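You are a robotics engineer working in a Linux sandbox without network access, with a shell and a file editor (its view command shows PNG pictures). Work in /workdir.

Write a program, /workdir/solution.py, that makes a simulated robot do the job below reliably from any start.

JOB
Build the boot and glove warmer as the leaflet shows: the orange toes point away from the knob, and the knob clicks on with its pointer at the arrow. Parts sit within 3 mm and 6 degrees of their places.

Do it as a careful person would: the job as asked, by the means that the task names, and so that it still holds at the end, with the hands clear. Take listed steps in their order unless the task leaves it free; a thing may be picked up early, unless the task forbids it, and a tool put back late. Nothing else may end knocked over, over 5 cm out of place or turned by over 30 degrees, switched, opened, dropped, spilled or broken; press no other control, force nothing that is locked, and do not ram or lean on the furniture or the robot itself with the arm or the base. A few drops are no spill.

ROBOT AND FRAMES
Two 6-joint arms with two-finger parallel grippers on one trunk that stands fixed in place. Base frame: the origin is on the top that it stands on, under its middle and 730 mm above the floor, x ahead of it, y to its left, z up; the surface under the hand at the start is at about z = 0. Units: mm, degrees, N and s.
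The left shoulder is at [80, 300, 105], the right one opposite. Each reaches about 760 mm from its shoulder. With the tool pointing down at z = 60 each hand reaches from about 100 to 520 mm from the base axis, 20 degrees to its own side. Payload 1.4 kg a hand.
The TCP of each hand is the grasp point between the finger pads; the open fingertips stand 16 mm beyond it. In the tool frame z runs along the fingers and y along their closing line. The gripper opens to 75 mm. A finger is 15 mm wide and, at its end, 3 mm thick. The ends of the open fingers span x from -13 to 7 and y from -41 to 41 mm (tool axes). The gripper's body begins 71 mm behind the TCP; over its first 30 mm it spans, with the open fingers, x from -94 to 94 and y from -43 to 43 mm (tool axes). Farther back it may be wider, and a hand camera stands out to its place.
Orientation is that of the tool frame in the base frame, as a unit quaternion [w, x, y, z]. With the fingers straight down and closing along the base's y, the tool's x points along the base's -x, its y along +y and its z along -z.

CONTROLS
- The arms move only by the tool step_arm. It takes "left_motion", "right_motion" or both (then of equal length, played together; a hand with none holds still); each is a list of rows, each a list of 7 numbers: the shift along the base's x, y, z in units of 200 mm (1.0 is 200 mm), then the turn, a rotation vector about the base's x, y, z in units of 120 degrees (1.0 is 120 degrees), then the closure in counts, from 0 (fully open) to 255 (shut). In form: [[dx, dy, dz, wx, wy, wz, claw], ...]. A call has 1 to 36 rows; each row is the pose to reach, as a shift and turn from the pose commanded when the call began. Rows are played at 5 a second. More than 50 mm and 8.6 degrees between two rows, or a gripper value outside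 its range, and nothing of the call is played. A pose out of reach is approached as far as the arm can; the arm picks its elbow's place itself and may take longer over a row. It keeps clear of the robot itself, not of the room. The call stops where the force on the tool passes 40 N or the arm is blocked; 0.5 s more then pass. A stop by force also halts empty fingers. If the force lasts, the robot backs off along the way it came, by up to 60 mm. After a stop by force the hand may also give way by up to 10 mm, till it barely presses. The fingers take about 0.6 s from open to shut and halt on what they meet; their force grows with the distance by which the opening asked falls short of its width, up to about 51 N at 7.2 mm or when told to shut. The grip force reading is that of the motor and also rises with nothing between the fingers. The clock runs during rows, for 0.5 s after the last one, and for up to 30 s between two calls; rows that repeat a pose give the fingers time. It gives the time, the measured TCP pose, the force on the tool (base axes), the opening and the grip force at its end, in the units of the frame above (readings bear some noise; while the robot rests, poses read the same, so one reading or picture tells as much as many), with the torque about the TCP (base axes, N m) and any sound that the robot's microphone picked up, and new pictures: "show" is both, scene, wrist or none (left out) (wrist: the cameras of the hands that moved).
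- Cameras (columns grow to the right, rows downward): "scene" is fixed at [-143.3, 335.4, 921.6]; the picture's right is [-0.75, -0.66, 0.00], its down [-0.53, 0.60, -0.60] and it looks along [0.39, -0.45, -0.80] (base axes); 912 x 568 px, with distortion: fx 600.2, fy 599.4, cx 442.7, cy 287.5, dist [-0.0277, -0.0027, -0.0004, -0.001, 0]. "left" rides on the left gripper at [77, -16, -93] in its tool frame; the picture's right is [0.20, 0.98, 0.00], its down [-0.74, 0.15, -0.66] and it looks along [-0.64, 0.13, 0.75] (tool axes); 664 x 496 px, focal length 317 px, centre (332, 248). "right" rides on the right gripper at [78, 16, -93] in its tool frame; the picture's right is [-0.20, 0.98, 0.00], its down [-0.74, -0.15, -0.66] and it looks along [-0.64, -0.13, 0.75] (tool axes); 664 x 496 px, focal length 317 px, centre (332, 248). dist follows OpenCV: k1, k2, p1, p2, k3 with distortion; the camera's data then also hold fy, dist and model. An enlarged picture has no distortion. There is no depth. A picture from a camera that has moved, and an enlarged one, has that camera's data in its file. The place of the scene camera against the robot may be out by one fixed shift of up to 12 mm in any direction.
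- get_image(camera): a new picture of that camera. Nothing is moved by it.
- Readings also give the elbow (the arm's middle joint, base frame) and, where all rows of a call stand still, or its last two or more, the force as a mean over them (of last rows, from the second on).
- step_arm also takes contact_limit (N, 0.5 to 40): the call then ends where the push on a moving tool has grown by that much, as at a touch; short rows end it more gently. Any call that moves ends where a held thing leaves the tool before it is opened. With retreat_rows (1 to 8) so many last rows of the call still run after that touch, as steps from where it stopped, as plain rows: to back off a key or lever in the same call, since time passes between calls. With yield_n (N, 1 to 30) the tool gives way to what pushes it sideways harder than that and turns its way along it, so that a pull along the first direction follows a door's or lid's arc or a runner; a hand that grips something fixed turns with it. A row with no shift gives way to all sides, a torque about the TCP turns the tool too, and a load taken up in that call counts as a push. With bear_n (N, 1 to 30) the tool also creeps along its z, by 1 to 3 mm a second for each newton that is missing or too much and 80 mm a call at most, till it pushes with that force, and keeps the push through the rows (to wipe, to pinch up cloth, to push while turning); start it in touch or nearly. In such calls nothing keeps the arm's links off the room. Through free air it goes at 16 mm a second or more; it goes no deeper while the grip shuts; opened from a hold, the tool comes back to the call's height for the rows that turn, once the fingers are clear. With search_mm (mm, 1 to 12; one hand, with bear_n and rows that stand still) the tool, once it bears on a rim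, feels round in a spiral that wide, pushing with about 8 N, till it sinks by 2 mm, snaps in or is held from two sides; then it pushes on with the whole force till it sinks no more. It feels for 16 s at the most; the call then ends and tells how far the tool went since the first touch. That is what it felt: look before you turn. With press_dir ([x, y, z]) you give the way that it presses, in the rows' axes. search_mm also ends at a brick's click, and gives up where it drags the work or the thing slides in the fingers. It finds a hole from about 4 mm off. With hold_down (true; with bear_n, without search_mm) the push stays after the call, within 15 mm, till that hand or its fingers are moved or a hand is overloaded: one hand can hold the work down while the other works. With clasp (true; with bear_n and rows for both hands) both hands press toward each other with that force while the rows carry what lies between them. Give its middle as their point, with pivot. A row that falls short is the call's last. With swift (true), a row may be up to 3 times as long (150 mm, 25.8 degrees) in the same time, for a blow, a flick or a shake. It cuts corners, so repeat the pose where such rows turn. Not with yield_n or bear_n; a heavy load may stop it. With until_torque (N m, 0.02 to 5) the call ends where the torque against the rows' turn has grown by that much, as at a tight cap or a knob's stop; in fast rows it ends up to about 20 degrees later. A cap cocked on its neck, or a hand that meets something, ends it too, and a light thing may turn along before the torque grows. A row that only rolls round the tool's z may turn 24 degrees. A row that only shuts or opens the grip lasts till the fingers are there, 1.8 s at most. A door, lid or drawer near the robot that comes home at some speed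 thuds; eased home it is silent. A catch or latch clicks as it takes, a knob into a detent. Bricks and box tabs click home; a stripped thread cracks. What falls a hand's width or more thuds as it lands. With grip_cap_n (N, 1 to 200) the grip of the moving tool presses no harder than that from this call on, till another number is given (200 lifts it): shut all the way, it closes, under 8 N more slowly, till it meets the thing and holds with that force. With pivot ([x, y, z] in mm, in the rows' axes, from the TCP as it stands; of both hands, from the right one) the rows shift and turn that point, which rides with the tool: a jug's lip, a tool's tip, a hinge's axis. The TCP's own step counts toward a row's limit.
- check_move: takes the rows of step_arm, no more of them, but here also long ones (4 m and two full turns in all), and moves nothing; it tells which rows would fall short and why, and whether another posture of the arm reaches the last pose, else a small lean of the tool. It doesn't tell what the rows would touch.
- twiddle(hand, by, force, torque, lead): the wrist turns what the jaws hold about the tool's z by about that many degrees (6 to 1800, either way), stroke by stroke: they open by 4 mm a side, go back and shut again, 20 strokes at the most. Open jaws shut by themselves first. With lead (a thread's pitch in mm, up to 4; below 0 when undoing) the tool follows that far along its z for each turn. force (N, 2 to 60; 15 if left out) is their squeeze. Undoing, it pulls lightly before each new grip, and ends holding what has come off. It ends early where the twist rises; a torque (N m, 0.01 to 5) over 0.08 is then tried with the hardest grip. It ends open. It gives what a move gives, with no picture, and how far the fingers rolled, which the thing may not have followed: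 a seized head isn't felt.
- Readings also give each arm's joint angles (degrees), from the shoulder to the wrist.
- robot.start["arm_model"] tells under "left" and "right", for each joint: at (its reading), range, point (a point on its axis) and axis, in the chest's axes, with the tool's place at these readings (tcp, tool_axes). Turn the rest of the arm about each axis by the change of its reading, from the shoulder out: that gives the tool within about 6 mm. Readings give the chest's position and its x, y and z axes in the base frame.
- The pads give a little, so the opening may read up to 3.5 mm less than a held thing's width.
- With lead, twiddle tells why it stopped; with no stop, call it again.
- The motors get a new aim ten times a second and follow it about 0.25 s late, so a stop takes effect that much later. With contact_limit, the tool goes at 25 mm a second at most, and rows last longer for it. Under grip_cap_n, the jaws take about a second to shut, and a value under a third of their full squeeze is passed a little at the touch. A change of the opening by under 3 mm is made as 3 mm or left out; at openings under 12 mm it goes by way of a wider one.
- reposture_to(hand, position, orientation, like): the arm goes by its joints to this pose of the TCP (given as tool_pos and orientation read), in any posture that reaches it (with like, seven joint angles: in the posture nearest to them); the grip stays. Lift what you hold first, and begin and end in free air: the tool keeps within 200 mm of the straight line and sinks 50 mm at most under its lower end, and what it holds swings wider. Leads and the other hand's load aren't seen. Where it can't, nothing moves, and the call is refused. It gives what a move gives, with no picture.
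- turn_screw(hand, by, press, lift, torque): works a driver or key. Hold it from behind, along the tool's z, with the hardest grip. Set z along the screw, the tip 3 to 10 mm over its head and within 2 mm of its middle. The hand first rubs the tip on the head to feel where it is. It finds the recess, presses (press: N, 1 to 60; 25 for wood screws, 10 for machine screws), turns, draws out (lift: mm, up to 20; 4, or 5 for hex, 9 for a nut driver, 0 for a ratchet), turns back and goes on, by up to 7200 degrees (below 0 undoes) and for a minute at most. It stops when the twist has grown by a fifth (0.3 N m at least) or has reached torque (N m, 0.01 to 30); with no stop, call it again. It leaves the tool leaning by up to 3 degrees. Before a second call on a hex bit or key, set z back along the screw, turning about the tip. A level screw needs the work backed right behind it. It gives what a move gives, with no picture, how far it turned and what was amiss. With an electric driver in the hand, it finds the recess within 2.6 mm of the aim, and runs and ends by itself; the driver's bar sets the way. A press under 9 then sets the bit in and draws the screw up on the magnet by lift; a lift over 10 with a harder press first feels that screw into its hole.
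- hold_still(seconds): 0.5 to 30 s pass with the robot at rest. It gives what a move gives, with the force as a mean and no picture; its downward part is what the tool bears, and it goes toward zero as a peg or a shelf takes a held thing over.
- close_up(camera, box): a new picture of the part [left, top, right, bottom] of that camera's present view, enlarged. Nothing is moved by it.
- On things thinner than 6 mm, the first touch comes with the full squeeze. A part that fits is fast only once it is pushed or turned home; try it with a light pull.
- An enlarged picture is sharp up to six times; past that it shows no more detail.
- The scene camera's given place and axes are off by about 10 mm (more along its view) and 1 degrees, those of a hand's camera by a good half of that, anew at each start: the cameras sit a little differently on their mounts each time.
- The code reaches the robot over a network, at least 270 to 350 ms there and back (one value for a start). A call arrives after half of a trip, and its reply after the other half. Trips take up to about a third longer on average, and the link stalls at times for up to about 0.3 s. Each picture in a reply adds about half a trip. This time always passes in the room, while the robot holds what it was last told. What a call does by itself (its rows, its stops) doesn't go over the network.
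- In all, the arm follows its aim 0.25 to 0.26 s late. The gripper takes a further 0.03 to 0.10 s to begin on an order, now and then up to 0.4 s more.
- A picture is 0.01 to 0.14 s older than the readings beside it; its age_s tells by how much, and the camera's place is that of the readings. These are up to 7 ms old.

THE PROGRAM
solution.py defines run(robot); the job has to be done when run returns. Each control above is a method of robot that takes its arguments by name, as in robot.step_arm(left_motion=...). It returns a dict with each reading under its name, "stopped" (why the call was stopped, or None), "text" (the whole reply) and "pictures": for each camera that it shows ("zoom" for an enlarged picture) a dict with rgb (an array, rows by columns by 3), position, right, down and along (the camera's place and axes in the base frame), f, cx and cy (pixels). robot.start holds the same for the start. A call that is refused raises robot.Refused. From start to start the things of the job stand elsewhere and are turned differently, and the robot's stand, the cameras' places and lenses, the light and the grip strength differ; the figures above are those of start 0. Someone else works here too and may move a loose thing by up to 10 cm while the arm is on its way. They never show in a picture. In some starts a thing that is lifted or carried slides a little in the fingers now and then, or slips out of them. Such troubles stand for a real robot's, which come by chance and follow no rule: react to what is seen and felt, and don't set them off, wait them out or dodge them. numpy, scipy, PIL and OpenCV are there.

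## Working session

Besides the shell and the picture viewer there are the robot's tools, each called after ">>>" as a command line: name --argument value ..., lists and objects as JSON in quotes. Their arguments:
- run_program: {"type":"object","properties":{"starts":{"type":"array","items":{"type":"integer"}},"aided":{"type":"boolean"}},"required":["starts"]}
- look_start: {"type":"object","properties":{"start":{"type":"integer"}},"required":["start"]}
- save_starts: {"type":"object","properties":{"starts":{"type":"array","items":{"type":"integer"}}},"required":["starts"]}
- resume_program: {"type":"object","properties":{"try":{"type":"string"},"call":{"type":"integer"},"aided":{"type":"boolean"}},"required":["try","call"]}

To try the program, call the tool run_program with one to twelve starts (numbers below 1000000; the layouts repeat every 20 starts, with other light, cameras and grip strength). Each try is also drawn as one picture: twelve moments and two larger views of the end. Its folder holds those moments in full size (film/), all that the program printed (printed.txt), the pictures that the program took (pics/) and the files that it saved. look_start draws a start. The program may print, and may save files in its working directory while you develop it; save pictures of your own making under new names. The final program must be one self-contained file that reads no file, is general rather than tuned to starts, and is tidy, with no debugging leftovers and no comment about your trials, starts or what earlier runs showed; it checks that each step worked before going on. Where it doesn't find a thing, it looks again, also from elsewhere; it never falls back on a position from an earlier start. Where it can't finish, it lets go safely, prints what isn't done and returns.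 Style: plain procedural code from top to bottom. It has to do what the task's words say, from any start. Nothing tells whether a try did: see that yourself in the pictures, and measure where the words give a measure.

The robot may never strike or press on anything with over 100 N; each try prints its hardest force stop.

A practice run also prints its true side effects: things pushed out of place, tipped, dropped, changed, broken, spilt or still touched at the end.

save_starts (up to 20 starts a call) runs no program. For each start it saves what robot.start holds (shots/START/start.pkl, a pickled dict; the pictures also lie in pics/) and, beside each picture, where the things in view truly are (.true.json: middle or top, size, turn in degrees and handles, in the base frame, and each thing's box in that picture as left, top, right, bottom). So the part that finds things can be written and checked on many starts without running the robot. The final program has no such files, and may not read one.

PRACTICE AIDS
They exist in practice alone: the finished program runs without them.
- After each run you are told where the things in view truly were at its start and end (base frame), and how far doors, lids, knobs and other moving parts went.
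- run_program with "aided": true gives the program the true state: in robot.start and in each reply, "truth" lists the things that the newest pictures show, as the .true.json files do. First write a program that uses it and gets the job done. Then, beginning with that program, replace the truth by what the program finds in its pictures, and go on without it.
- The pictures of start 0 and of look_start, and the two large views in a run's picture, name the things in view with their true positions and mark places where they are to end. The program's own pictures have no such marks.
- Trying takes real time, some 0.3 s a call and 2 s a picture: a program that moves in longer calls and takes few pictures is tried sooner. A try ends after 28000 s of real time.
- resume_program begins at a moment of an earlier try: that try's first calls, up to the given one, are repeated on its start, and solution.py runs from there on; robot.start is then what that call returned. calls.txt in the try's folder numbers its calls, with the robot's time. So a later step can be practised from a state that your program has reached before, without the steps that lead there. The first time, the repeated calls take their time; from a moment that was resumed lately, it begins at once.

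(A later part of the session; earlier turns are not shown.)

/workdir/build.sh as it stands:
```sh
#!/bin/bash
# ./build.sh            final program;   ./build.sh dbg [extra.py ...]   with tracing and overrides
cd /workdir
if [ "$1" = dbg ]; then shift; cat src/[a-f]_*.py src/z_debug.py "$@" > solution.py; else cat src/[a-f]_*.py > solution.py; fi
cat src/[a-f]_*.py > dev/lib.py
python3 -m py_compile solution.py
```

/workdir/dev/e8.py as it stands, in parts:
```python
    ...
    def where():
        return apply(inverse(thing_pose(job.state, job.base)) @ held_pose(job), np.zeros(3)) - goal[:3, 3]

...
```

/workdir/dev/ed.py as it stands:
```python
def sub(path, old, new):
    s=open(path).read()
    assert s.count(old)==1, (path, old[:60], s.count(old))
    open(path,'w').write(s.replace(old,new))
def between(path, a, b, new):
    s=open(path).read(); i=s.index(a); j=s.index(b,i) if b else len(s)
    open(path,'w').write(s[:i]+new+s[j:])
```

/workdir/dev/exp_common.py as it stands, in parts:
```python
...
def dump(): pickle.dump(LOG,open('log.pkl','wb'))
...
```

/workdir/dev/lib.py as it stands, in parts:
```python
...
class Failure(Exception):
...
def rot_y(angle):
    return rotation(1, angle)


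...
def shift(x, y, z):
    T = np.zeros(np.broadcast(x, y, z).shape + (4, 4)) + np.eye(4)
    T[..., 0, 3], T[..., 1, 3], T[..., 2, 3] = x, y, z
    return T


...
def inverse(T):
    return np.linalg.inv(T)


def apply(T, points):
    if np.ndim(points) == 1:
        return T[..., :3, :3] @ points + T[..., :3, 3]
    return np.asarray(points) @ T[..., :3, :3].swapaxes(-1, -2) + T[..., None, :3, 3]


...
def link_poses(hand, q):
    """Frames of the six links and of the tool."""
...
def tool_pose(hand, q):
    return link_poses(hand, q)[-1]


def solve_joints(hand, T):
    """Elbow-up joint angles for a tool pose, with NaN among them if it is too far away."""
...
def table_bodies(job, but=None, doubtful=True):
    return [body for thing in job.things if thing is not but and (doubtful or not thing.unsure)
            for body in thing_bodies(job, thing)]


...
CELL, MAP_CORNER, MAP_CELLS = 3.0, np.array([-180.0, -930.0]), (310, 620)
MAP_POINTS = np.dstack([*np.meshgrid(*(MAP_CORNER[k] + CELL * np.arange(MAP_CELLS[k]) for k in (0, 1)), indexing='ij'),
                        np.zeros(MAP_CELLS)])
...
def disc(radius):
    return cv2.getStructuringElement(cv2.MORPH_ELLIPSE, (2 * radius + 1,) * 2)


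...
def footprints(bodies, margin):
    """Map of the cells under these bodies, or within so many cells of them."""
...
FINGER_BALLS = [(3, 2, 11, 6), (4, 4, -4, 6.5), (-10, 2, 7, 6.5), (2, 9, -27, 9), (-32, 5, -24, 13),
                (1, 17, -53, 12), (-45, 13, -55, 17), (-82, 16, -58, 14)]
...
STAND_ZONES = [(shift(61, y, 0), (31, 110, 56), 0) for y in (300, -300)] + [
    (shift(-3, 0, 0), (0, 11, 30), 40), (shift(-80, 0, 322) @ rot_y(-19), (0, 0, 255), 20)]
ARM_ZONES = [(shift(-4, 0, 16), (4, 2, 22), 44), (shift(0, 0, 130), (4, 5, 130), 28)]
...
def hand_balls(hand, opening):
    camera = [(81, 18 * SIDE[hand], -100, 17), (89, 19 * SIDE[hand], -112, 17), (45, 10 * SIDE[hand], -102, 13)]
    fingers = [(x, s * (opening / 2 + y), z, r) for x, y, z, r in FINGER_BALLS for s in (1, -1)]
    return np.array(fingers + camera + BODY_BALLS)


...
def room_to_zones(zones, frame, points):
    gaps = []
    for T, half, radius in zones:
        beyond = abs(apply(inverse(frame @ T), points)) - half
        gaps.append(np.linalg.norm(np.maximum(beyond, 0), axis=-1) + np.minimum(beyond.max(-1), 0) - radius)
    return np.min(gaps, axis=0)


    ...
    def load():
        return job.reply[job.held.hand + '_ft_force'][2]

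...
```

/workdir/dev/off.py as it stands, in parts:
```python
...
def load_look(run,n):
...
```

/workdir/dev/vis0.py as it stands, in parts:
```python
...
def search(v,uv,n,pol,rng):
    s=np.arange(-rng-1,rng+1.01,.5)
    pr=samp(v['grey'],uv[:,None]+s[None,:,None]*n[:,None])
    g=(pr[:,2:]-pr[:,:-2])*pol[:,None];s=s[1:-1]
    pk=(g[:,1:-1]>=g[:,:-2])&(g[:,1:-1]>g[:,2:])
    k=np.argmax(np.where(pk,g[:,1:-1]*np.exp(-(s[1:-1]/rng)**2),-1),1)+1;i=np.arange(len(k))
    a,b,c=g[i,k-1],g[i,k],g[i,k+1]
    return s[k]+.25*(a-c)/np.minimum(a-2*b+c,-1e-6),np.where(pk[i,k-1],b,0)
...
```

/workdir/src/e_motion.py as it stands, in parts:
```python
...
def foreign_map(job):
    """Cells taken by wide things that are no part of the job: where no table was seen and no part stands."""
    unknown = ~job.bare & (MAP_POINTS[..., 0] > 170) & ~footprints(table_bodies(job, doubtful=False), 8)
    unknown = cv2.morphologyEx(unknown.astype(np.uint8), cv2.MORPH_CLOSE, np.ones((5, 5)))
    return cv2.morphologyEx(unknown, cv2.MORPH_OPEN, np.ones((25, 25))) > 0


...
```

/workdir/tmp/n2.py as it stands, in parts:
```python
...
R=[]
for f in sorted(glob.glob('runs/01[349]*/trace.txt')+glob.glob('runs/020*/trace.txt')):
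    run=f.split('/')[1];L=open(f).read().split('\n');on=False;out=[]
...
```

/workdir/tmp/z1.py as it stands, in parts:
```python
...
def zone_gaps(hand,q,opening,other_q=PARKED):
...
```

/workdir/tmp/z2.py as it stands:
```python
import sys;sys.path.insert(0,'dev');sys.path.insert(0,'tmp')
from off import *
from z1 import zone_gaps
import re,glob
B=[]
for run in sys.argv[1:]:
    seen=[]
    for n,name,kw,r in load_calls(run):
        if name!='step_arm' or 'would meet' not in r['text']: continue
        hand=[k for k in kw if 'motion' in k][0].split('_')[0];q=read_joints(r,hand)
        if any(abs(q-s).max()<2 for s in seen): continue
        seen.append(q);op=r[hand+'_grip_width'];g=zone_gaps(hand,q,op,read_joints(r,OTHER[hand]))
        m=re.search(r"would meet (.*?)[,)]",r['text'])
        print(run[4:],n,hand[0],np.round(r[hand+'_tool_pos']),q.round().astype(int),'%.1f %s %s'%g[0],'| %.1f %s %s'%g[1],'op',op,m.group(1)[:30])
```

```bash
cd /workdir && cat > tmp/g2.py <<'E'
import sys;sys.path.insert(0,'dev');sys.path.insert(0,'tmp')
from off import *
from z1 import zone_gaps
import re,collections
D=[];C=collections.Counter();shown=0
for run in ('022_start1','022_start2'):
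    for hand,op,P,text,oq,pos,q0 in pickle.load(open(f'runs/{run}/probe.pkl','rb')):
        m=re.search(r"row (\d+): (.*?); short by ([\d.]+)",text)
        if not m: C[text[:30]]+=1;continue
        k=int(m.group(1))-1;C[(k-len(P),m.group(2)[:50])]+=1
        if shown<2: print(text,np.array(pos)-tool_pose(hand,q0)[:3,3]);shown+=1
        if k<len(P)-3 or 'meet' not in m.group(2): continue
        T=P[k].copy();T[:3,3]+=(P[k-1]-P[k])[:3,3]*min(1,float(m.group(3))/15);q=solve_joints(hand,T)
        D.append((hand,op,q,oq,m.group(2),run))
for k,v in C.most_common(16): print(v,k)
pickle.dump(D,open('tmp/guard.pkl','wb'))
G=collections.defaultdict(list)
for hand,op,q,oq,why,run in D:
    g=zone_gaps(hand,q,op,oq)[0];z=g[1]
    if z in('stand0','stand1'): z='ownplate' if (z=='stand0')==(hand=='left') else 'othplate'
    G[(z,why[18:])].append(g[0])
for k,v in sorted(G.items()): print(k,len(v),np.percentile(v,[2,16,50,84,98]))
E
OMP_NUM_THREADS=1 python3 tmp/g2.py
```

```text
left hand would fall short: row 6, 7, 8, 9, 10, 11, 12, 13, 14, 15, 16, 17 (row 6: the arm would meet the robot's body; short by 45.0 mm and 5.0 degrees; no clear posture reaches the last pose from here; it does with the tool turned by [-12.0, 17.0, -21.0] degrees about the base axes) [ 0.  0. -0.]
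left hand would fall short: row 8, 9, 10, 11, 12, 13, 14, 15, 16, 17 (row 8: the arm would meet the robot's body; short by 26.0 mm and 3.0 degrees; no clear posture reaches the last pose from here; it does with the tool turned by [-27.0, 12.0, -3.0] degrees about the base axes) [ 0.  0. -0.]
943 (-2, "the arm would meet the robot's body")
624 (-1, "the arm would meet the robot's body")
151 (-3, "the arm would meet the robot's body")
149 (-12, "the arm would meet the robot's body")
144 (-10, "the arm would meet the robot's body")
115 (-11, "the arm would meet the robot's body")
96 (-9, "the arm would meet the robot's body")
61 (-8, "the arm would meet the robot's body")
43 (-13, "the arm would meet the robot's body")
22 (-7, "the arm would meet the robot's body")
15 every row is in reach
15 (-1, 'the arm would meet the other arm')
14 (-2, 'the arm would meet the other arm')
3 (-6, "the arm would meet the robot's body")
3 (-3, 'the arm would meet the other arm')
2 (-4, "the arm would meet the robot's body")
('oth0', ' the other arm') 32 [-12.1  -9.1  -4.5   6.1  12.1]
('oth0', " the robot's body") 4 [-4.  -3.2 -1.8 -0.4  0.4]
('othplate', " the robot's body") 436 [nan nan nan nan nan]
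('own0', " the robot's body") 177 [-6.8 -4.5 -2.2  1.1  4.9]
('own1', " the robot's body") 2 [-2.1 -1.9 -1.6 -1.4 -1.2]
('ownplate', " the robot's body") 398 [-12.6  -9.6  -6.7   0.    4.5]
('stand2', " the robot's body") 379 [-5.7  0.6  6.6 12.2 16.1]
('stand3', " the robot's body") 322 [-7.7 -3.5  2.   8.5 12.4]
```

```bash
cd /workdir && cat > tmp/g3.py <<'E'
import sys;sys.path.insert(0,'dev')
from off import *
from scipy.optimize import least_squares
D=[d for d in pickle.load(open('tmp/guard.pkl','rb')) if np.isfinite(d[2]).all() and 'body' in d[4]]
Q=np.array([d[2] for d in D]);OP=np.array([d[1] for d in D],float);LEFT=np.array([d[0]=='left' for d in D])
L=link_poses('left',Q);T=L[-1]   # mirrored
def box(P,c,h,r):
    b=abs(P-c)-abs(h);return np.linalg.norm(np.maximum(b,0),axis=-1)+np.minimum(b.max(-1),0)-r
def pts(F,B):
    f=np.concatenate([np.stack([np.broadcast_to(F[:,0],(len(OP),len(F))),s*(OP[:,None]/2+F[:,1]),np.broadcast_to(F[:,2],(len(OP),len(F)))],-1) for s in (1,-1)]+[np.broadcast_to(B[:,:3],(len(OP),len(B),3))],1)
    return np.einsum('nij,nkj->nki',T[:,:3,:3],f)+T[:,None,:3,3],np.r_[F[:,3],F[:,3],B[:,3]]
if __name__=='__main__':
    F=np.array(FINGER_BALLS,float);B=hand_balls('left',0)[16:].astype(float)
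    P,R=pts(F,B);print(len(D))
    for name,z in zip(('own','oth','foot','pole'),STAND_ZONES):
        g=room_to_zones([z],np.eye(4),P)-R;allg=np.min([room_to_zones([zz],np.eye(4),P)-R for zz in STAND_ZONES]+[room_to_zones(ARM_ZONES,L[1],P)-R],axis=0).min(1)
        m=g.min(1)<=allg+1e-6;w=g.argmin(1);w=np.where(w<16,w%8,w)
        print(name,' '.join('b%d:%d %.0f±%.0f'%(k,(m&(w==k)).sum(),g.min(1)[m&(w==k)].mean(),g.min(1)[m&(w==k)].std()) for k in np.unique(w[m]) if (m&(w==k)).sum()>5))
        print('   by op',[(o,g.min(1)[m&(OP==o)&(w<8)].mean().round(1)) for o in (40,54,75) if (m&(OP==o)&(w<8)).any()],'hand',[g.min(1)[m&(LEFT==l)].mean().round(1) for l in (0,1)])
    # picture: closest ball surface point near plates
    im=np.full((900,1400,3),255,'u1')
    for zi,ox in ((0,0),(1,700)):
        z=STAND_ZONES[zi];g=room_to_zones([z],np.eye(4),P)-R;m=(g.min(1)<=allg+1e-6);w=g.argmin(1)
        for i in np.flatnonzero(m):
            p=P[i,w[i]]*(1,1-2*zi,1);c=tuple(int(x) for x in cv2.applyColorMap(np.uint8([[np.clip(128+g[i].min()*9,0,255)]]),cv2.COLORMAP_JET)[0,0])
            cv2.circle(im,(int(ox+(p[1]-140)*2.1),int(450-(p[0]+30)*2.1)),3,c,-1);cv2.circle(im,(int(ox+(p[1]-140)*2.1),int(850-p[2]*2.1)),3,c,-1)
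        cv2.rectangle(im,(int(ox+50*2.1),int(450-60*2.1)),(int(ox+270*2.1),int(450-122*2.1)),(0,0,0));cv2.rectangle(im,(int(ox+50*2.1),850),(int(ox+270*2.1),int(850-56*2.1)),(0,0,0))
    cv2.imwrite('tmp/b.png',im)
E
OMP_NUM_THREADS=1 python3 tmp/g3.py
```

```text
1717
own b0:98 -4±4 b1:46 -5±4 b2:29 -4±4 b3:63 -5±4 b4:34 -7±4 b5:64 -7±5 b6:22 -7±5 b7:26 -3±4 b16:7 -11±3 b17:9 -8±4
   by op [(40, np.float64(-4.9)), (54, np.float64(-5.2)), (75, np.float64(-5.9))] hand [np.float64(-4.7), np.float64(-6.6)]
oth b0:91 -1±5 b1:22 -4±4 b2:107 -2±5 b3:32 -2±6 b4:73 -6±5 b5:40 -4±7 b6:13 -4±4 b7:48 -4±4 b16:7 -8±4
   by op [(40, np.float64(-3.6)), (54, np.float64(-2.7)), (75, np.float64(-2.8))] hand [np.float64(-3.3), np.float64(-3.1)]
foot b0:133 7±6 b1:14 7±4 b2:53 9±5 b3:31 8±4 b4:23 7±4 b5:39 6±4 b6:12 7±4 b7:40 5±6 b16:12 -1±5 b17:16 2±5
   by op [(40, np.float64(6.6)), (54, np.float64(6.6)), (75, np.float64(7.7))] hand [np.float64(7.3), np.float64(5.8)]
pole b5:65 4±5 b6:20 4±5 b7:141 4±5 b16:14 -1±5 b17:45 -2±5 b21:17 -2±4 b22:8 -5±7
   by op [(40, np.float64(4.1)), (54, np.float64(3.3)), (75, np.float64(4.7))] hand [np.float64(3.2), np.float64(1.7)]
```

View /workdir/tmp/b.png

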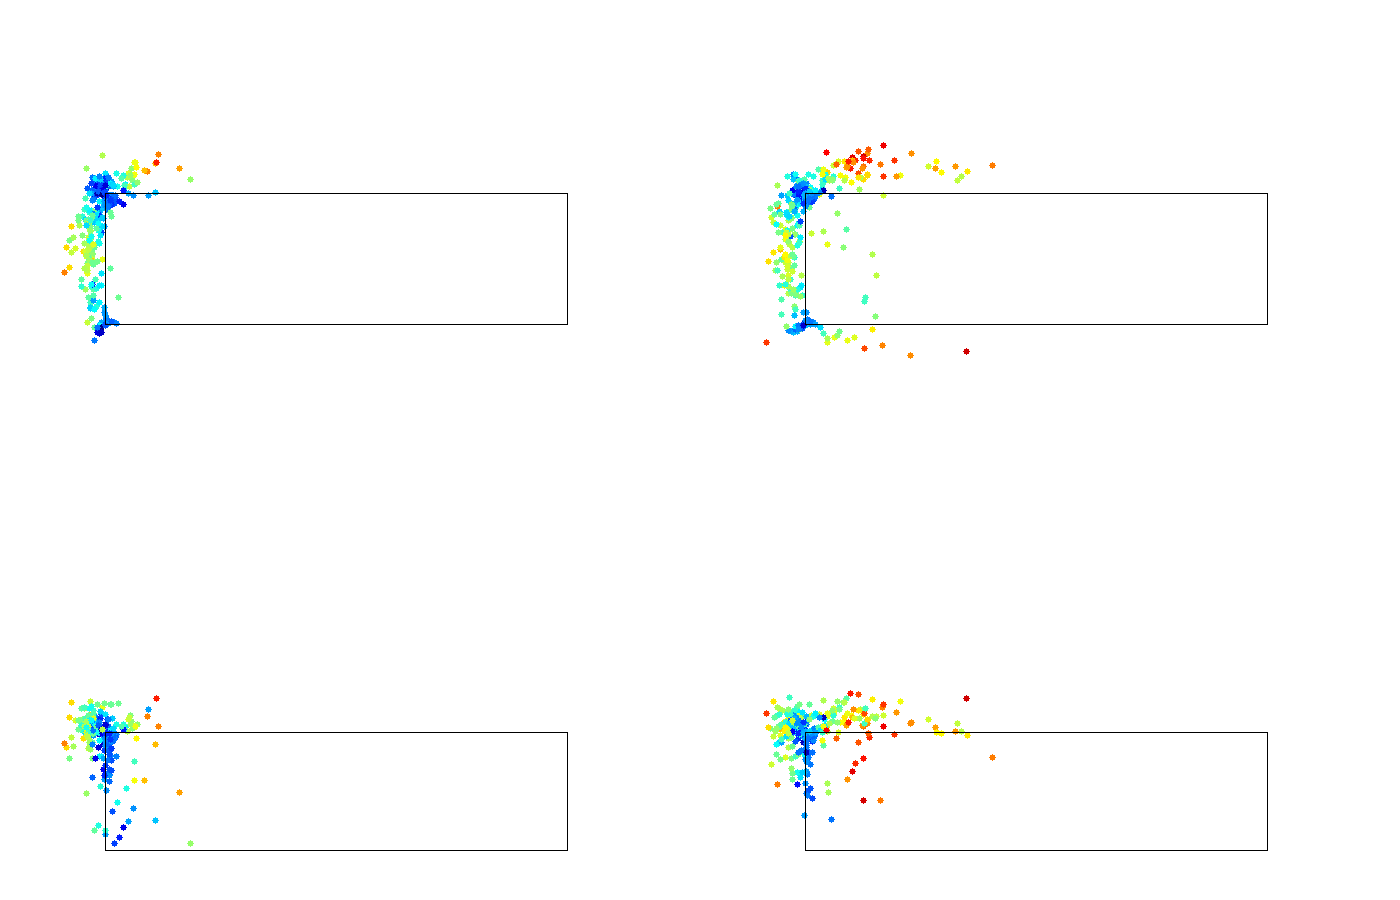

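```bash
cd /workdir && cat > tmp/g4.py <<'E'
import sys;sys.path.insert(0,'dev');sys.path.insert(0,'tmp')
from g3 import *
np.set_printoptions(precision=1,suppress=True,linewidth=170)
F0=np.array(FINGER_BALLS,float);B0=hand_balls('left',0)[16:].astype(float)
iL=inverse(L[1])
def zones(p,P):
    A=P*1;A[...,1]=abs(A[...,1])
    U=np.einsum('nij,nkj->nki',iL[:,:3,:3],P)+iL[:,None,:3,3]
    pole=apply(inverse(shift(p[14],0,322)@rot_y(p[15])),P)
    return np.stack([box(A,np.array([p[0],300,p[1]]),p[2:5],p[5]),box(P,np.array([p[6],0,p[7]]),p[8:11],p[11]),box(pole,0,np.array([p[12],p[13],255]),p[16]),
      box(U,np.array([p[17],0,p[18]]),p[19:22],p[22]),box(U,np.array([0,0,130]),np.array([4,5,130]),28)])
p0=np.array([61,20,5,70,10,40, -3,0,2,11,30,40, 1,1,-80,-19,20, -4,16,4,2,22,44.])
def res(p,hand=False,full=False):
    F,B=(F0+p[23:55].reshape(8,4),B0+np.vstack([p[55:].reshape(-1,4),np.zeros((len(B0)-3,4))])) if hand else (F0,B0)
    P,R=pts(F,B);g=(zones(p,P)-R).min(2)
    if full: return g
    return np.r_[g.min(0),.02*(p[:23]-p0),.1*p[23:]]
def rep(p,hand):
    g=res(p,hand,True);w=g.argmin(0)
    print(p[:6],p[6:12],p[12:17],p[17:23]);print([(k,(w==k).sum(),np.percentile(g.min(0)[w==k],[2,16,84,98])) for k in range(5) if (w==k).any()])
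if __name__=='__main__':
    p=least_squares(res,p0,loss='soft_l1',f_scale=2,max_nfev=60).x;rep(p,False)
    p=least_squares(res,np.r_[p,np.zeros(44)],args=(True,),loss='soft_l1',f_scale=1.5,max_nfev=60).x;rep(p,True)
    print(F0+p[23:55].reshape(8,4));print(B0[:3]+p[55:].reshape(-1,4))
E
time OMP_NUM_THREADS=1 python3 tmp/g4.py
```

```text
[60.6 26.8  3.5 76.4 13.8 36.4] [-1.2 -1.3  7.6  4.8 28.7 45.5] [ -0.1   5.7 -92.8 -24.4  11.9] [-6.3 13.5  1.7  1.8 24.1 44.5]
[(0, np.int64(841), array([-9. , -2.6,  2.5,  4.8])), (1, np.int64(432), array([-11.2,  -4. ,   2.8,   5.9])), (2, np.int64(269), array([-9. , -4.4,  4. ,  8.6])), (3, np.int64(172), array([-4.9, -2.1,  2.3,  4.2])), (4, np.int64(3), array([-3.7, -3.3, -1.5, -1.3]))]
[60.3 30.3  3.4 75.9 11.9 31.4] [-3.7 -2.   7.1  3.  28.  43.7] [ -0.    4.7 -93.7 -24.8   8.4] [-7.6 19.9  0.4  0.  24.4 44.9]
[(0, np.int64(841), array([-7. , -2.3,  2. ,  4.6])), (1, np.int64(431), array([-8.5, -3.2,  2.4,  4.5])), (2, np.int64(270), array([-7.3, -4.1,  2.9,  7.4])), (3, np.int64(172), array([-5.4, -2.4,  2. ,  4.4])), (4, np.int64(3), array([-4. , -3.4, -1.8, -1.7]))]
[[  5.7   3.8  11.9   8.3]
 [  5.1   6.   -3.4   9.6]
 [ -7.4   2.3  12.2  10.6]
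 [  2.6  11.  -28.   13.2]
 [-33.    8.1 -23.2  15.3]
 [ -0.9  19.7 -57.   15.9]
 [-52.2  14.9 -57.4  20.2]
 [-84.3  15.7 -64.8  20.2]]
[[  78.4  -16.6 -103.6   18.3]
 [  87.7  -19.8 -115.5   19.6]
 [  46.1   -8.8 -102.7   11.3]]
real	2m4.503s
user	1m54.461s
sys	0m10.002s
```

```bash
cd /workdir && python3 - <<'E'
import sys;sys.path.insert(0,'dev')
from ed import *
between('src/e_motion.py','STAND_ZONES =','FOREIGN_HEIGHTS','''STAND_ZONES = [(shift(60, y, 27), (3.5, 76, 14), 37) for y in (300, -300)] + [
    (shift(-1, 0, 0), (7.5, 5, 28), 46), (shift(-88, 0, 322) @ rot_y(-22), (0, 4, 255), 18)]
ARM_ZONES = [(shift(-6, 0, 14), (2, 2, 24), 44.5), (shift(0, 0, 130), (4, 5, 130), 28)]
''')
E
./build.sh dbg; OMP_NUM_THREADS=1 python3 tmp/z2.py 021_start89 021_start2029 021_start132 | cut -c1-140;  OMP_NUM_THREADS=1 python3 tmp/g3.py | grep -v "by op"; python3 - <<'E'
import pickle,re,collections
print(sorted(collections.Counter(m.group(2) for r in pickle.load(open('/workdir/runs/022_start1/probe.pkl','rb')) if (m:=re.search(r"row (1[5-7]): .*?short by ([\d.]+)",r[3]))).items(),key=lambda x:float(x[0])))
E
```

```text
start89 46 r [  4. 178.  55.] [ 93  48  52  72  66 -64] 0.5 stand0 (4, -29, -4, 6) | 41.0 oth0 (-45, -38, -55, 17) op 51.8 the robot's body;
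start89 60 l [ -2. 194.  59.] [121 -25 138  74  76 -84] 3.5 stand0 (3, -29, 11, 6) | 13.0 own0 (1, -44, -53, 12) op 54.1 the robot's body; s
start89 70 l [  2. 191.  71.] [138 -20 135  75  91 -65] 3.3 stand0 (3, -29, 11, 6) | 20.5 own0 (2, -36, -27, 9) op 54.1 the robot's body; sh
start89 84 r [  3. 179.  56.] [ 89  43  63  63  55 -66] -0.5 stand0 (2, -34, -27, 9) | 39.1 oth0 (-45, -38, -55, 17) op 51.8 the robot's bod
start89 98 l [ -0. 194.  71.] [127 -25 136  76  81 -78] 5.2 stand0 (3, -29, 11, 6) | 16.6 own0 (2, -36, -27, 9) op 54.1 the robot's body; sh
start89 108 l [ -2. 195.  66.] [114 -16 133  81  71 -95] 5.8 stand0 (3, -30, 11, 6) | 20.3 own0 (2, -37, -27, 9) op 57.9 the robot's body; s
start89 118 l [  2. 192.  71.] [132 -22 135  76  86 -72] 3.1 stand0 (3, -29, 11, 6) | 18.0 own0 (2, -36, -27, 9) op 54.1 the robot's body; s
start89 130 l [ -3. 199.  69.] [101 -24 137  76  90  77] 2.8 stand0 (-10, 29, 7, 6) | 14.0 own0 (-32, 32, -24, 13) op 54.1 the robot's body;
start89 139 l [ -5. 199.  63.] [ 93 -11 136  77  83  66] 1.1 stand0 (-32, 33, -24, 13) | 20.2 own0 (-32, 33, -24, 13) op 57.9 the robot's bo
start89 151 l [  1. 194.  67.] [131 -14 132  78  84 -74] 3.8 stand0 (3, -30, 11, 6) | 21.9 own0 (2, -37, -27, 9) op 57.9 the robot's body; s
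start89 160 l [  2. 190.  65.] [139  -8 132  77  92 -63] 2.5 stand0 (3, -30, 11, 6) | 26.7 own0 (2, -37, -27, 9) op 57.9 the robot's body; s
start89 169 l [  3. 190.  74.] [153 -19 137  74 104 -50] 2.2 stand0 (3, -27, 11, 6) | 17.0 own0 (1, -42, -53, 12) op 51.8 the robot's body; 
start2029 43 r [  4. 179.  62.] [ 88  32  82  43  53 -59] 2.0 stand0 (4, -30, -4, 6) | 45.6 oth0 (-45, -39, -55, 17) op 53.9 the robot's bod
start132 300 r [ 44. 158.  39.] [ 89  17 113   5  80 -10] -2.0 stand2 (89, 19, -112, 17) | 4.5 stand0 (-10, -33, 7, 6) op 63.8 the robot's b
start132 310 r [ 47. 160.  54.] [ 88  14 118  -1  78  -9] 0.1 stand2 (89, 19, -112, 17) | 6.3 stand0 (-10, -33, 7, 6) op 63.8 the robot's bo
1717
own b0:105 -1±3 b1:34 -1±2 b2:32 -1±2 b3:56 0±2 b4:35 -1±2 b5:77 -1±3 b6:16 -1±3 b7:30 -1±3 b16:6 -7±4 b17:10 -4±2
oth b0:92 -0±5 b1:17 -1±1 b2:117 1±2 b3:22 1±2 b4:71 -1±3 b5:43 -0±3 b6:8 -0±3 b7:52 -1±4 b16:8 -7±5 b22:7 -4±5
foot b0:150 -2±4 b1:21 -0±2 b2:63 0±3 b3:32 -0±2 b4:35 -0±2 b5:41 -1±2 b6:14 -2±3 b7:43 -2±5 b16:15 -8±5 b17:14 -6±7
pole b5:46 -1±4 b6:12 -2±5 b7:122 -0±4 b16:14 -5±3 b17:44 -4±4 b21:16 -5±5 b22:8 -7±6
[('3.0', 1), ('4.0', 52), ('5.0', 55), ('6.0', 63), ('7.0', 66), ('8.0', 64), ('9.0', 50), ('10.0', 68), ('11.0', 56), ('12.0', 65), ('13.0', 59), ('14.0', 64), ('15.0', 61), ('16.0', 47), ('17.0', 55), ('18.0', 34), ('19.0', 4)]
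```

```bash
cd /workdir; cat tmp/p1.py; cat tmp/p2.py; cat tmp/p5.py; sed -n 1,20p src/d_detect.py; sed -n 82,99p src/d_detect.py; sed -n 85,125p src/b_models.py
```

```text
import sys;sys.path.insert(0,'dev')
from off import *
import json,glob
lib.permitted=lambda *a:True
def layout(s):
    T={}
    for x in sorted(glob.glob(f'shots/{s}/pics/*.true.json')):
        for t in json.load(open(x))['things']: T[(t['name'],tuple(t['centre']))]=t
    return list(T.values())
def truth_job(tr):
    job=newjob();job.bare[:]=True;job.random=np.random.default_rng(0);job.q={h:PARKED for h in SIDE}
    for t in tr:
        p=true_part(t)
        if p is None:
            if t['name']=='leaflet' or 1:
                T=shift(*t['centre'][:2],0)@rot_z(t['yaw']);L=apply(inverse(T),MAP_POINTS.reshape(-1,3)).reshape(MAP_CELLS+(3,))
                job.bare&=~((abs(L[...,0])<t['size'][0]/2+10)&(abs(L[...,1])<t['size'][1]/2+10))
            continue
        if p.kind=='rest': continue
        th=add_thing(job,p.kind,*p.pose[:2,3],heading(p.pose),STANCES[p.kind][0],(1,1,1));th.unsure=False;job.things.append(th)
        if p.kind=='base': job.base=th
    return job
if __name__=='__main__':
  for s in range(20):
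    tr=layout(s);print(s,len(tr),sorted(set(t['name'] for t in tr if true_part(t) is None)),{k:v-sum(1 for t in tr if true_part(t) and true_part(t).kind==k) for k,v in NEEDED.items() if v!=sum(1 for t in tr if true_part(t) and true_part(t).kind==k)})
import sys;sys.path.insert(0,'tmp')
from p1 import *
import os
def play(job,kinds=PARTS):
    out=''
    for kind0 in kinds:
        try:
          for _ in range(8):
            kind=kind0
            if not job.seats[kind] or not any(t.kind==kind for t in job.things): break
            t0=time.time()
            p=choose_pick(job,next_things(job,kind0));th,hand,hold,w,m=p.thing,p.hand,p.hold,p.width,p.margin;kind=th.kind
            fallen=th.stance[2,2]<.9
            if th.extras: th.kind,th.stance,th.extras='rest',np.eye(4),[]
            else: job.things.remove(th)
            job.held=SimpleNamespace(kind=kind,hand=hand,pose=inverse(hold),width=w,tries=0 if p.skew else 2,stance=th.stance)
            seat=choose_seat(job) if kind==kind0 else None
            if seat is None: goal,spot=choose_place(job)
            job.held=None
            out+=' %s%s%.0f'%(kind[0],hand[0].upper(),lean(hold@TOOL_DOWN)*np.sign(1e-6-hold[2,0]))+'!%d'%p.skew*(m<3)+'$%.0f'%p.cost*int(p.cost>22)+'x'*int(kind[0]=='b' and hold[0,3]>10)+('w%d'%w if w not in (12,30,42) else '')+('(%.0fs)'%(time.time()-t0) if time.time()-t0>4 else '')
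            if seat is None:
                out+='>' if goal[2,2]>.9 else '_>'
                t=add_thing(job,kind,*spot,(1,1,1));t.unsure=False;job.things.append(t)
                if np.linalg.norm(apply(thing_pose(job.state,t),SHAPES[kind].middle)-apply(goal,SHAPES[kind].middle))>5: out+='BADPOSE'
            else:
                job.base.extras.append((SHAPES[kind],job.seats[kind].pop(seat[0])))
        except Trouble as e: out+=' !!%s %s!!'%(e,[job.state[t.slot] for t in job.things if t.kind==kind]);job.held=None
    return out
def full_job(s):
    tr=layout(s)
    for r in RUNS:
        if int(r.split('start')[1])%20==s: tr=pickle.load(open(f'runs/{r}/log.pkl','rb'))[-1][2]['truth']
    job=truth_job(tr);job.seats={k:list(p.seats) for k,p in PARTS.items()}
    return job
if __name__=='__main__':
  for s in map(int,sys.argv[1:]):
    job=full_job(s);t0=time.time()
    if job.base is None: print(s,'no base');continue
    out=play(job)
    print(s,job.state[job.base.slot],out,'%.0fs'%(time.time()-t0),flush=True)
import sys;sys.path.insert(0,'tmp')
from p2 import *
rng=np.random.default_rng(0);kind=sys.argv[1];tot=np.zeros(3,int)
for s in range(20):
    job=full_job(s)
    if job.base is None: continue
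    allthings=list(job.things);part=PARTS[kind];order=list(PARTS)
    for th in [t for t in allthings if t.kind==kind]:
        x0=job.state[th.slot].copy();n=0
        for _ in range(200):
            a=rng.uniform(0,6.283);r=rng.uniform(45,100);job.state[th.slot]=x0+(r*np.cos(a),r*np.sin(a),rng.uniform(-20,20))
            job.things=allthings
            own=footprints(placed(thing_pose(job.state,th),own_bodies(th)),0)
            if (own&footprints(table_bodies(job,th)+[(STAND,np.eye(4))],3)).any() or (own&~job.bare).any() or job.state[th.slot][0]<-40: continue
            job.things=[t for t in allthings if t.kind not in order[:order.index(kind)]]
            lev=2
            for i,m in enumerate((3,0)):
                if min(station_costs(job,h,kind,[thing_pose(job.state,th)],part.holds,part.widths,later_scene(job,h,kind,th),m)[0].min() for h in SIDE)<np.inf: lev=i;break
            tot[lev]+=1;n+=1
            if lev==2: print(s,job.state[th.slot],'base',job.state[job.base.slot][:2])
            if n>=int(sys.argv[2]): break
        job.state[th.slot]=x0
print(kind,tot)
# ---------------------------------------------------------------- finding things by colour
# Maps are seen from above: rows run along x and columns along y.

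CELL, MAP_CORNER, MAP_CELLS = 3.0, np.array([-180.0, -930.0]), (310, 620)
MAP_POINTS = np.dstack([*np.meshgrid(*(MAP_CORNER[k] + CELL * np.arange(MAP_CELLS[k]) for k in (0, 1)), indexing='ij'),
                        np.zeros(MAP_CELLS)])
# Colours relative to the table's, from shade to highlight, as logarithms: brightness, red / green, green / blue.
PALETTE = {'table': [(-0.9, 0.08, 0.09), (-0.45, 0.05, 0.06), (-0.1, 0.01, 0.02), (0.15, -0.01, -0.03), (0.3, -0.03, -0.06)],
           'pale': [(-0.75, -0.05, -0.13), (-0.15, -0.05, -0.15), (0.45, -0.07, -0.2)],
           'black': [(-2.9, -0.04, -0.12), (-1.6, -0.03, -0.13), (-0.95, -0.06, -0.18)],
           'blue': [(-1.4, -0.22, -0.34), (-0.9, -0.24, -0.38), (-0.4, -0.23, -0.37), (-0.15, -0.2, -0.3)],
           'orange': [(-1.6, 0.74, 0.4), (-0.75, 0.72, 0.46), (-0.45, 0.57, 0.39), (-0.15, 0.42, 0.31), (0.1, 0.3, 0.18)],
           'yellow': [(-1.2, 0.24, 0.75), (-0.45, 0.15, 0.82), (-0.15, 0.06, 0.76), (0.2, 0.01, 0.5)],
           'brown': [(-1.8, 0.28, 0.25), (-0.45, 0.26, 0.19)],
           'red': [(-1.6, 1.2, -0.25), (-0.7, 1.1, -0.25), (-0.3, 0.8, -0.2), (0, 0.45, -0.17)],
           'navy': [(-2.2, -0.4, -0.6), (-0.7, -0.5, -0.7)]}
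NEEDED = {'base': 1, 'filter': 1, 'knob': 1, 'short tube': 4, 'glove nozzle': 2, 'long tube': 2, 'boot nozzle': 2}
NEAR = 330


def disc(radius):
    return cv2.getStructuringElement(cv2.MORPH_ELLIPSE, (2 * radius + 1,) * 2)


def cells_of(points):
    """Index into a map for these points."""
    return tuple(np.clip(np.round((points[..., :2] - MAP_CORNER) / CELL).astype(int), 0, np.array(MAP_CELLS) - 1).T)


def footprints(bodies, margin):
    """Map of the cells under these bodies, or within so many cells of them."""
    covered = np.zeros(MAP_CELLS, np.uint8)
    for form, T in bodies:
        for part in form.pieces:
            fill(covered, (apply(T, part.points)[:, 1::-1] - MAP_CORNER[::-1]) / CELL)
    return cv2.dilate(covered, disc(margin)) > 0


def tube_shape(length, colour):
    body = turned([(20.4, 0), (21, 0.6), (21, length - 0.6), (20.4, length)])
    return shape([body, spigot(length)], [grille(0, 0, length + 18, False)], colours=[colour], round=True)


def boot_shape():
    outline = [(-16.6, 26.3), (20.2, 26.3), (47.7, 42.7), (47.7, 45), (46.2, 48.3), (-13.8, 51.6), (-16.5, 49.9)]
    body = rounded([(x, y, z) for x, z in outline for y in (-16.7, 16.7)], 4.4)
    vents = [bar(8.12 * k - 0.2, 8.12 * k + 3.15, 13.2, 55.4 - 0.41 * k, 1) for k in range(5)]
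    return shape([turned([(20.4, 0), (21, 0.6), (21, 23)]), body], vents, colours=['orange'], round=False)


def filter_shape():
    mesh = [mark([(6.2 * s, y * s, z) for y, z in ((-29.9, 5.1), (29.9, 5.1), (29.9, 37.9), (-29.9, 37.9))], 1)
            for s in (1, -1)]
    return shape([block((-6, -35, 0), (6, 35, 44.2), 1.3), block((-5.9, -15, 41), (5.9, 15, 62), 1.6)], mesh,
                 colours=['pale', 'black', 'brown'], round=False)


FRONT_SEATS = [(-36.0, 97.0), (-36.0, -97.0)]
REAR_SEATS = [(42.0, 55.0), (42.0, -55.0)]
SLOT_X, SHAFT_X, DECK, REST_FLOOR = -4.0, -46.0, 60.0, 5.0


def base_shape():
    seats = FRONT_SEATS + REAR_SEATS
    marks = [grille(x, y, DECK + 17.9, True) for x, y in seats] + [bar(SLOT_X - 6.5, SLOT_X + 6.5, 35.5, DECK, 1)]
    marks += [bar(17.7, 22.3, 0.8, DECK + 0.35, -1, 30 * k, (-44, 0, 0)) for k in range(-4, 5)]
    marks.append(mark([(-60, 0, DECK + 0.35), (-68.3, 4.3, DECK + 0.35), (-68.3, -4.3, DECK + 0.35)], -1, 2.5))
    marks += [mark([(-75.2, y + 1.65, 15.7), (-75.2, y - 1.65, 15.7), (-75.2, y - 1.65, 48.1), (-75.2, y + 1.65, 48.1)], 1, 20)
              for k in range(7) for y in (73.5 + 7 * k, -73.5 - 7 * k)]
    pieces = [block((-74.9, -129.8, 3.8), (74.8, 129.8, DECK), 6)] + [spigot(DECK, x, y, True) for x, y in seats]
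    pieces.append(turned([(3, DECK), (3, DECK + 10), (1.8, DECK + 11.2)], SHAFT_X, 0, True))
    return shape(pieces, marks, colours=['blue'], round=False)


SHAPES = {
    'base': base_shape(),
    'filter': filter_shape(),
    'rest': shape([block((-22, -44, 0), (22, 44, 18), 1)], colours=['brown'], round=False),
    'knob': shape([turned([(15, 0), (15, 8), (14.2, 17), (13.5, 18)])], colours=['pale'], round=True),
```

```bash
cd /workdir && cat tmp/mv2.py | head -30; OMP_NUM_THREADS=1 timeout 500 python3 tmp/mv2.py 2>&1 | cut -c1-190 | tail -40
```

```text
# every change of a loose thing's true pose that is not by a pick:  mv2.py run-prefix
import sys;sys.path.insert(0,'dev')
from off import *
import glob,os,re
for r in sorted(glob.glob('runs/%s*'%sys.argv[1])):
    L=load_calls(os.path.basename(r));known=[];out=[]
    for n,name,kw,rep in L:
        if 'show' not in kw: continue
        for t in rep.get('truth',[]):
            c=np.array(t['centre'])
            k=[o for o in known if o['name']==t['name'] and np.linalg.norm(o['centre']-c)<3]
            if k: k[0]['last']=n;continue
            near=min(np.linalg.norm(c-rep[h+'_tool_pos']) for h in SIDE)
            prev=[o for o in known if o['name']==t['name'] and np.linalg.norm(o['centre']-c)<110 and o['centre'][2]<62]
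            if c[2]<62 and prev and (near>45 or t['name'] not in ('timer knob','air filter','boot nozzle','glove nozzle','short tube','long tube')) and not (t['name']=='air filter' and c[2]>48):
                o=prev[-1];out.append('%s c%d-%d %s->%s t%s'%(t['name'],o['last'],n,o['centre'].astype(int),c.astype(int),t['tilt']))
            known.append(dict(t,centre=c,last=n))
    print(os.path.basename(r),'; '.join(out))
Traceback (most recent call last):
  File "/workdir/tmp/mv2.py", line 5, in <module>
    for r in sorted(glob.glob('runs/%s*'%sys.argv[1])):
                                         ~~~~~~~~^^^
IndexError: list index out of range
```

```bash
cd /workdir && cat > tmp/mv3.py <<'E'
# mover events: a PICK followed by another PICK of the same kind without a grip
import glob,re,numpy as np
n=0
for f in sorted(glob.glob('runs/0[12]*/trace.txt')):
    last=None;out=[];n+=1
    for l in open(f):
        if l.startswith('PICK'):
            m=re.match(r'PICK c\d+ (.*?) (left|right) at \[(.*?)\]',l)
            if not m: continue
            p=np.array(m.group(3).split(),float)
            if last and last[0]==m.group(1) and 15<np.linalg.norm((p-last[1])[:2])<130: out.append('%s %s→%s d%.0f%s'%(m.group(1),last[1].astype(int),p.astype(int),np.linalg.norm((p-last[1])[:2]),' tipped'*('STANCE' in l)))
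            last=(m.group(1),p)
        elif l.startswith(('PUSH','SET_DOWN')) or 'held slip' in l: last=None
    if out: print(f.split('/')[1],out)
print(n)
E
python3 tmp/mv3.py
```

```text
011_start49 ['boot nozzle [ 283 -479  170]→[ 244 -439  528] d56']
013_start55 ['glove nozzle [ 221 -122    0]→[274 -43   0] d95']
013_start57 ['knob [ 75 -55 456]→[ 14 -95   0] d73 tipped']
013_start67 ['knob [366  29  40]→[371  92   0] d63']
014_start60 ['glove nozzle [226 115   0]→[159  76   0] d78']
014_start70 ['boot nozzle [ 137 -203  345]→[ 238 -208  345] d101']
014_start73 ['knob [ 226 -387 1331]→[ 299 -378    0] d74']
019_start69 ['boot nozzle [ 34 174 158]→[ 36 140 165] d33 tipped']
019_start77 ['boot nozzle [ 60 106  15]→[ 94 116 194] d35']
020_start78 ['glove nozzle [ 320 -104    0]→[319 -51   0] d53']
021_start2029 ['boot nozzle [ 286 -478  171]→[ 324 -565  524] d95 tipped']
021_start2039 ['glove nozzle [451 375   0]→[404 442   0] d82']
021_start2048 ['glove nozzle [ 472 -485    0]→[ 471 -426    0] d59']
54
```

```bash
cd /workdir && python3 - <<'E'
import sys;sys.path.insert(0,'dev')
from ed import *
between('src/e_motion.py','def foreign_map','def surroundings','''def foreign_map(job):
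    """Cells taken by wide things that are no part of the job: where no table was seen and no part stands."""
    def wide(margin):
        unknown = ~job.bare & (MAP_POINTS[..., 0] > 170) & ~footprints(table_bodies(job, doubtful=False), margin)
        unknown = cv2.morphologyEx(unknown.astype(np.uint8), cv2.MORPH_CLOSE, np.ones((5, 5)))
        return cv2.morphologyEx(unknown, cv2.MORPH_OPEN, np.ones((25, 25)))

    return cv2.dilate(wide(8), disc(9)) * wide(1) > 0


''')
E
./build.sh dbg; cat > tmp/m2.py <<'E'
# old against new foreign map at every PICK of recorded runs
import sys;sys.path.insert(0,'dev')
from off import *
import glob,re
def old(job):
    unknown = ~job.bare & (MAP_POINTS[..., 0] > 170) & ~footprints(table_bodies(job, doubtful=False), 8)
    unknown = cv2.morphologyEx(unknown.astype(np.uint8), cv2.MORPH_CLOSE, np.ones((5, 5)))
    return cv2.morphologyEx(unknown, cv2.MORPH_OPEN, np.ones((25, 25))) > 0
ims=[]
for f in sorted(glob.glob('runs/01[349]*/trace.txt')+glob.glob('runs/02[01]*/trace.txt')):
    run=f.split('/')[1];L=open(f).read();i=L.find('PICK c');m=re.search(r' LOOK (\d+)',L[i:])
    if i<0 or not m: continue
    n=120 if '2029' in run else int(m.group(1))
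    job,v=load_look(run,n);a,b=old(job),foreign_map(job);d=(b&~a).sum()
    print(run[9:],d,(a&~b).sum(),end='; ')
    if d>25:
        im=np.where(job.bare[...,None],(150,200,220),(60,60,60)).astype('u1');im[b]=(0,200,0);im[a]=(200,80,80)
        for f,T in table_bodies(job):
            for p in f.pieces: cv2.polylines(im,[cv2.convexHull(((apply(T,p.points)[:,:2]-MAP_CORNER)/CELL)[:,::-1].astype('i4'))],True,(0,0,255))
        im=im[::-1,::-1][30:230].copy();cv2.putText(im,run[9:],(5,190),0,.6,(255,255,255));ims.append(im)
ims=ims[-10:]+[ims[0]*0]*(len(ims[-10:])%2)
cv2.imwrite('tmp/b.png',np.vstack([np.hstack(ims[k:k+2]) for k in range(0,len(ims),2)]))
E
OMP_NUM_THREADS=1 python3 tmp/m2.py
```

```text
54 0 0; 55 63 0; 56 0 0; 57 0 0; 59 0 0; 67 40 0; 60 0 0; 61 0 0; 62 0 0; 69 30 0; 70 0 0; 72 0 0; 73 0 0; 62 0 0; 63 0 0; 69 5 0; 74 0 0; 77 0 0; 92 0 0; 112 0 0; 76 0 0; 78 0 0; 83 0 0; 87 34 0; 88 0 0; 89 82 0; 92 0 0; 132 0 0; 2027 85 0; 2029 0 0; 2034 0 0; 2039 0 0; 2041 0 0; 2048 0 0; 89 77 0; 
```

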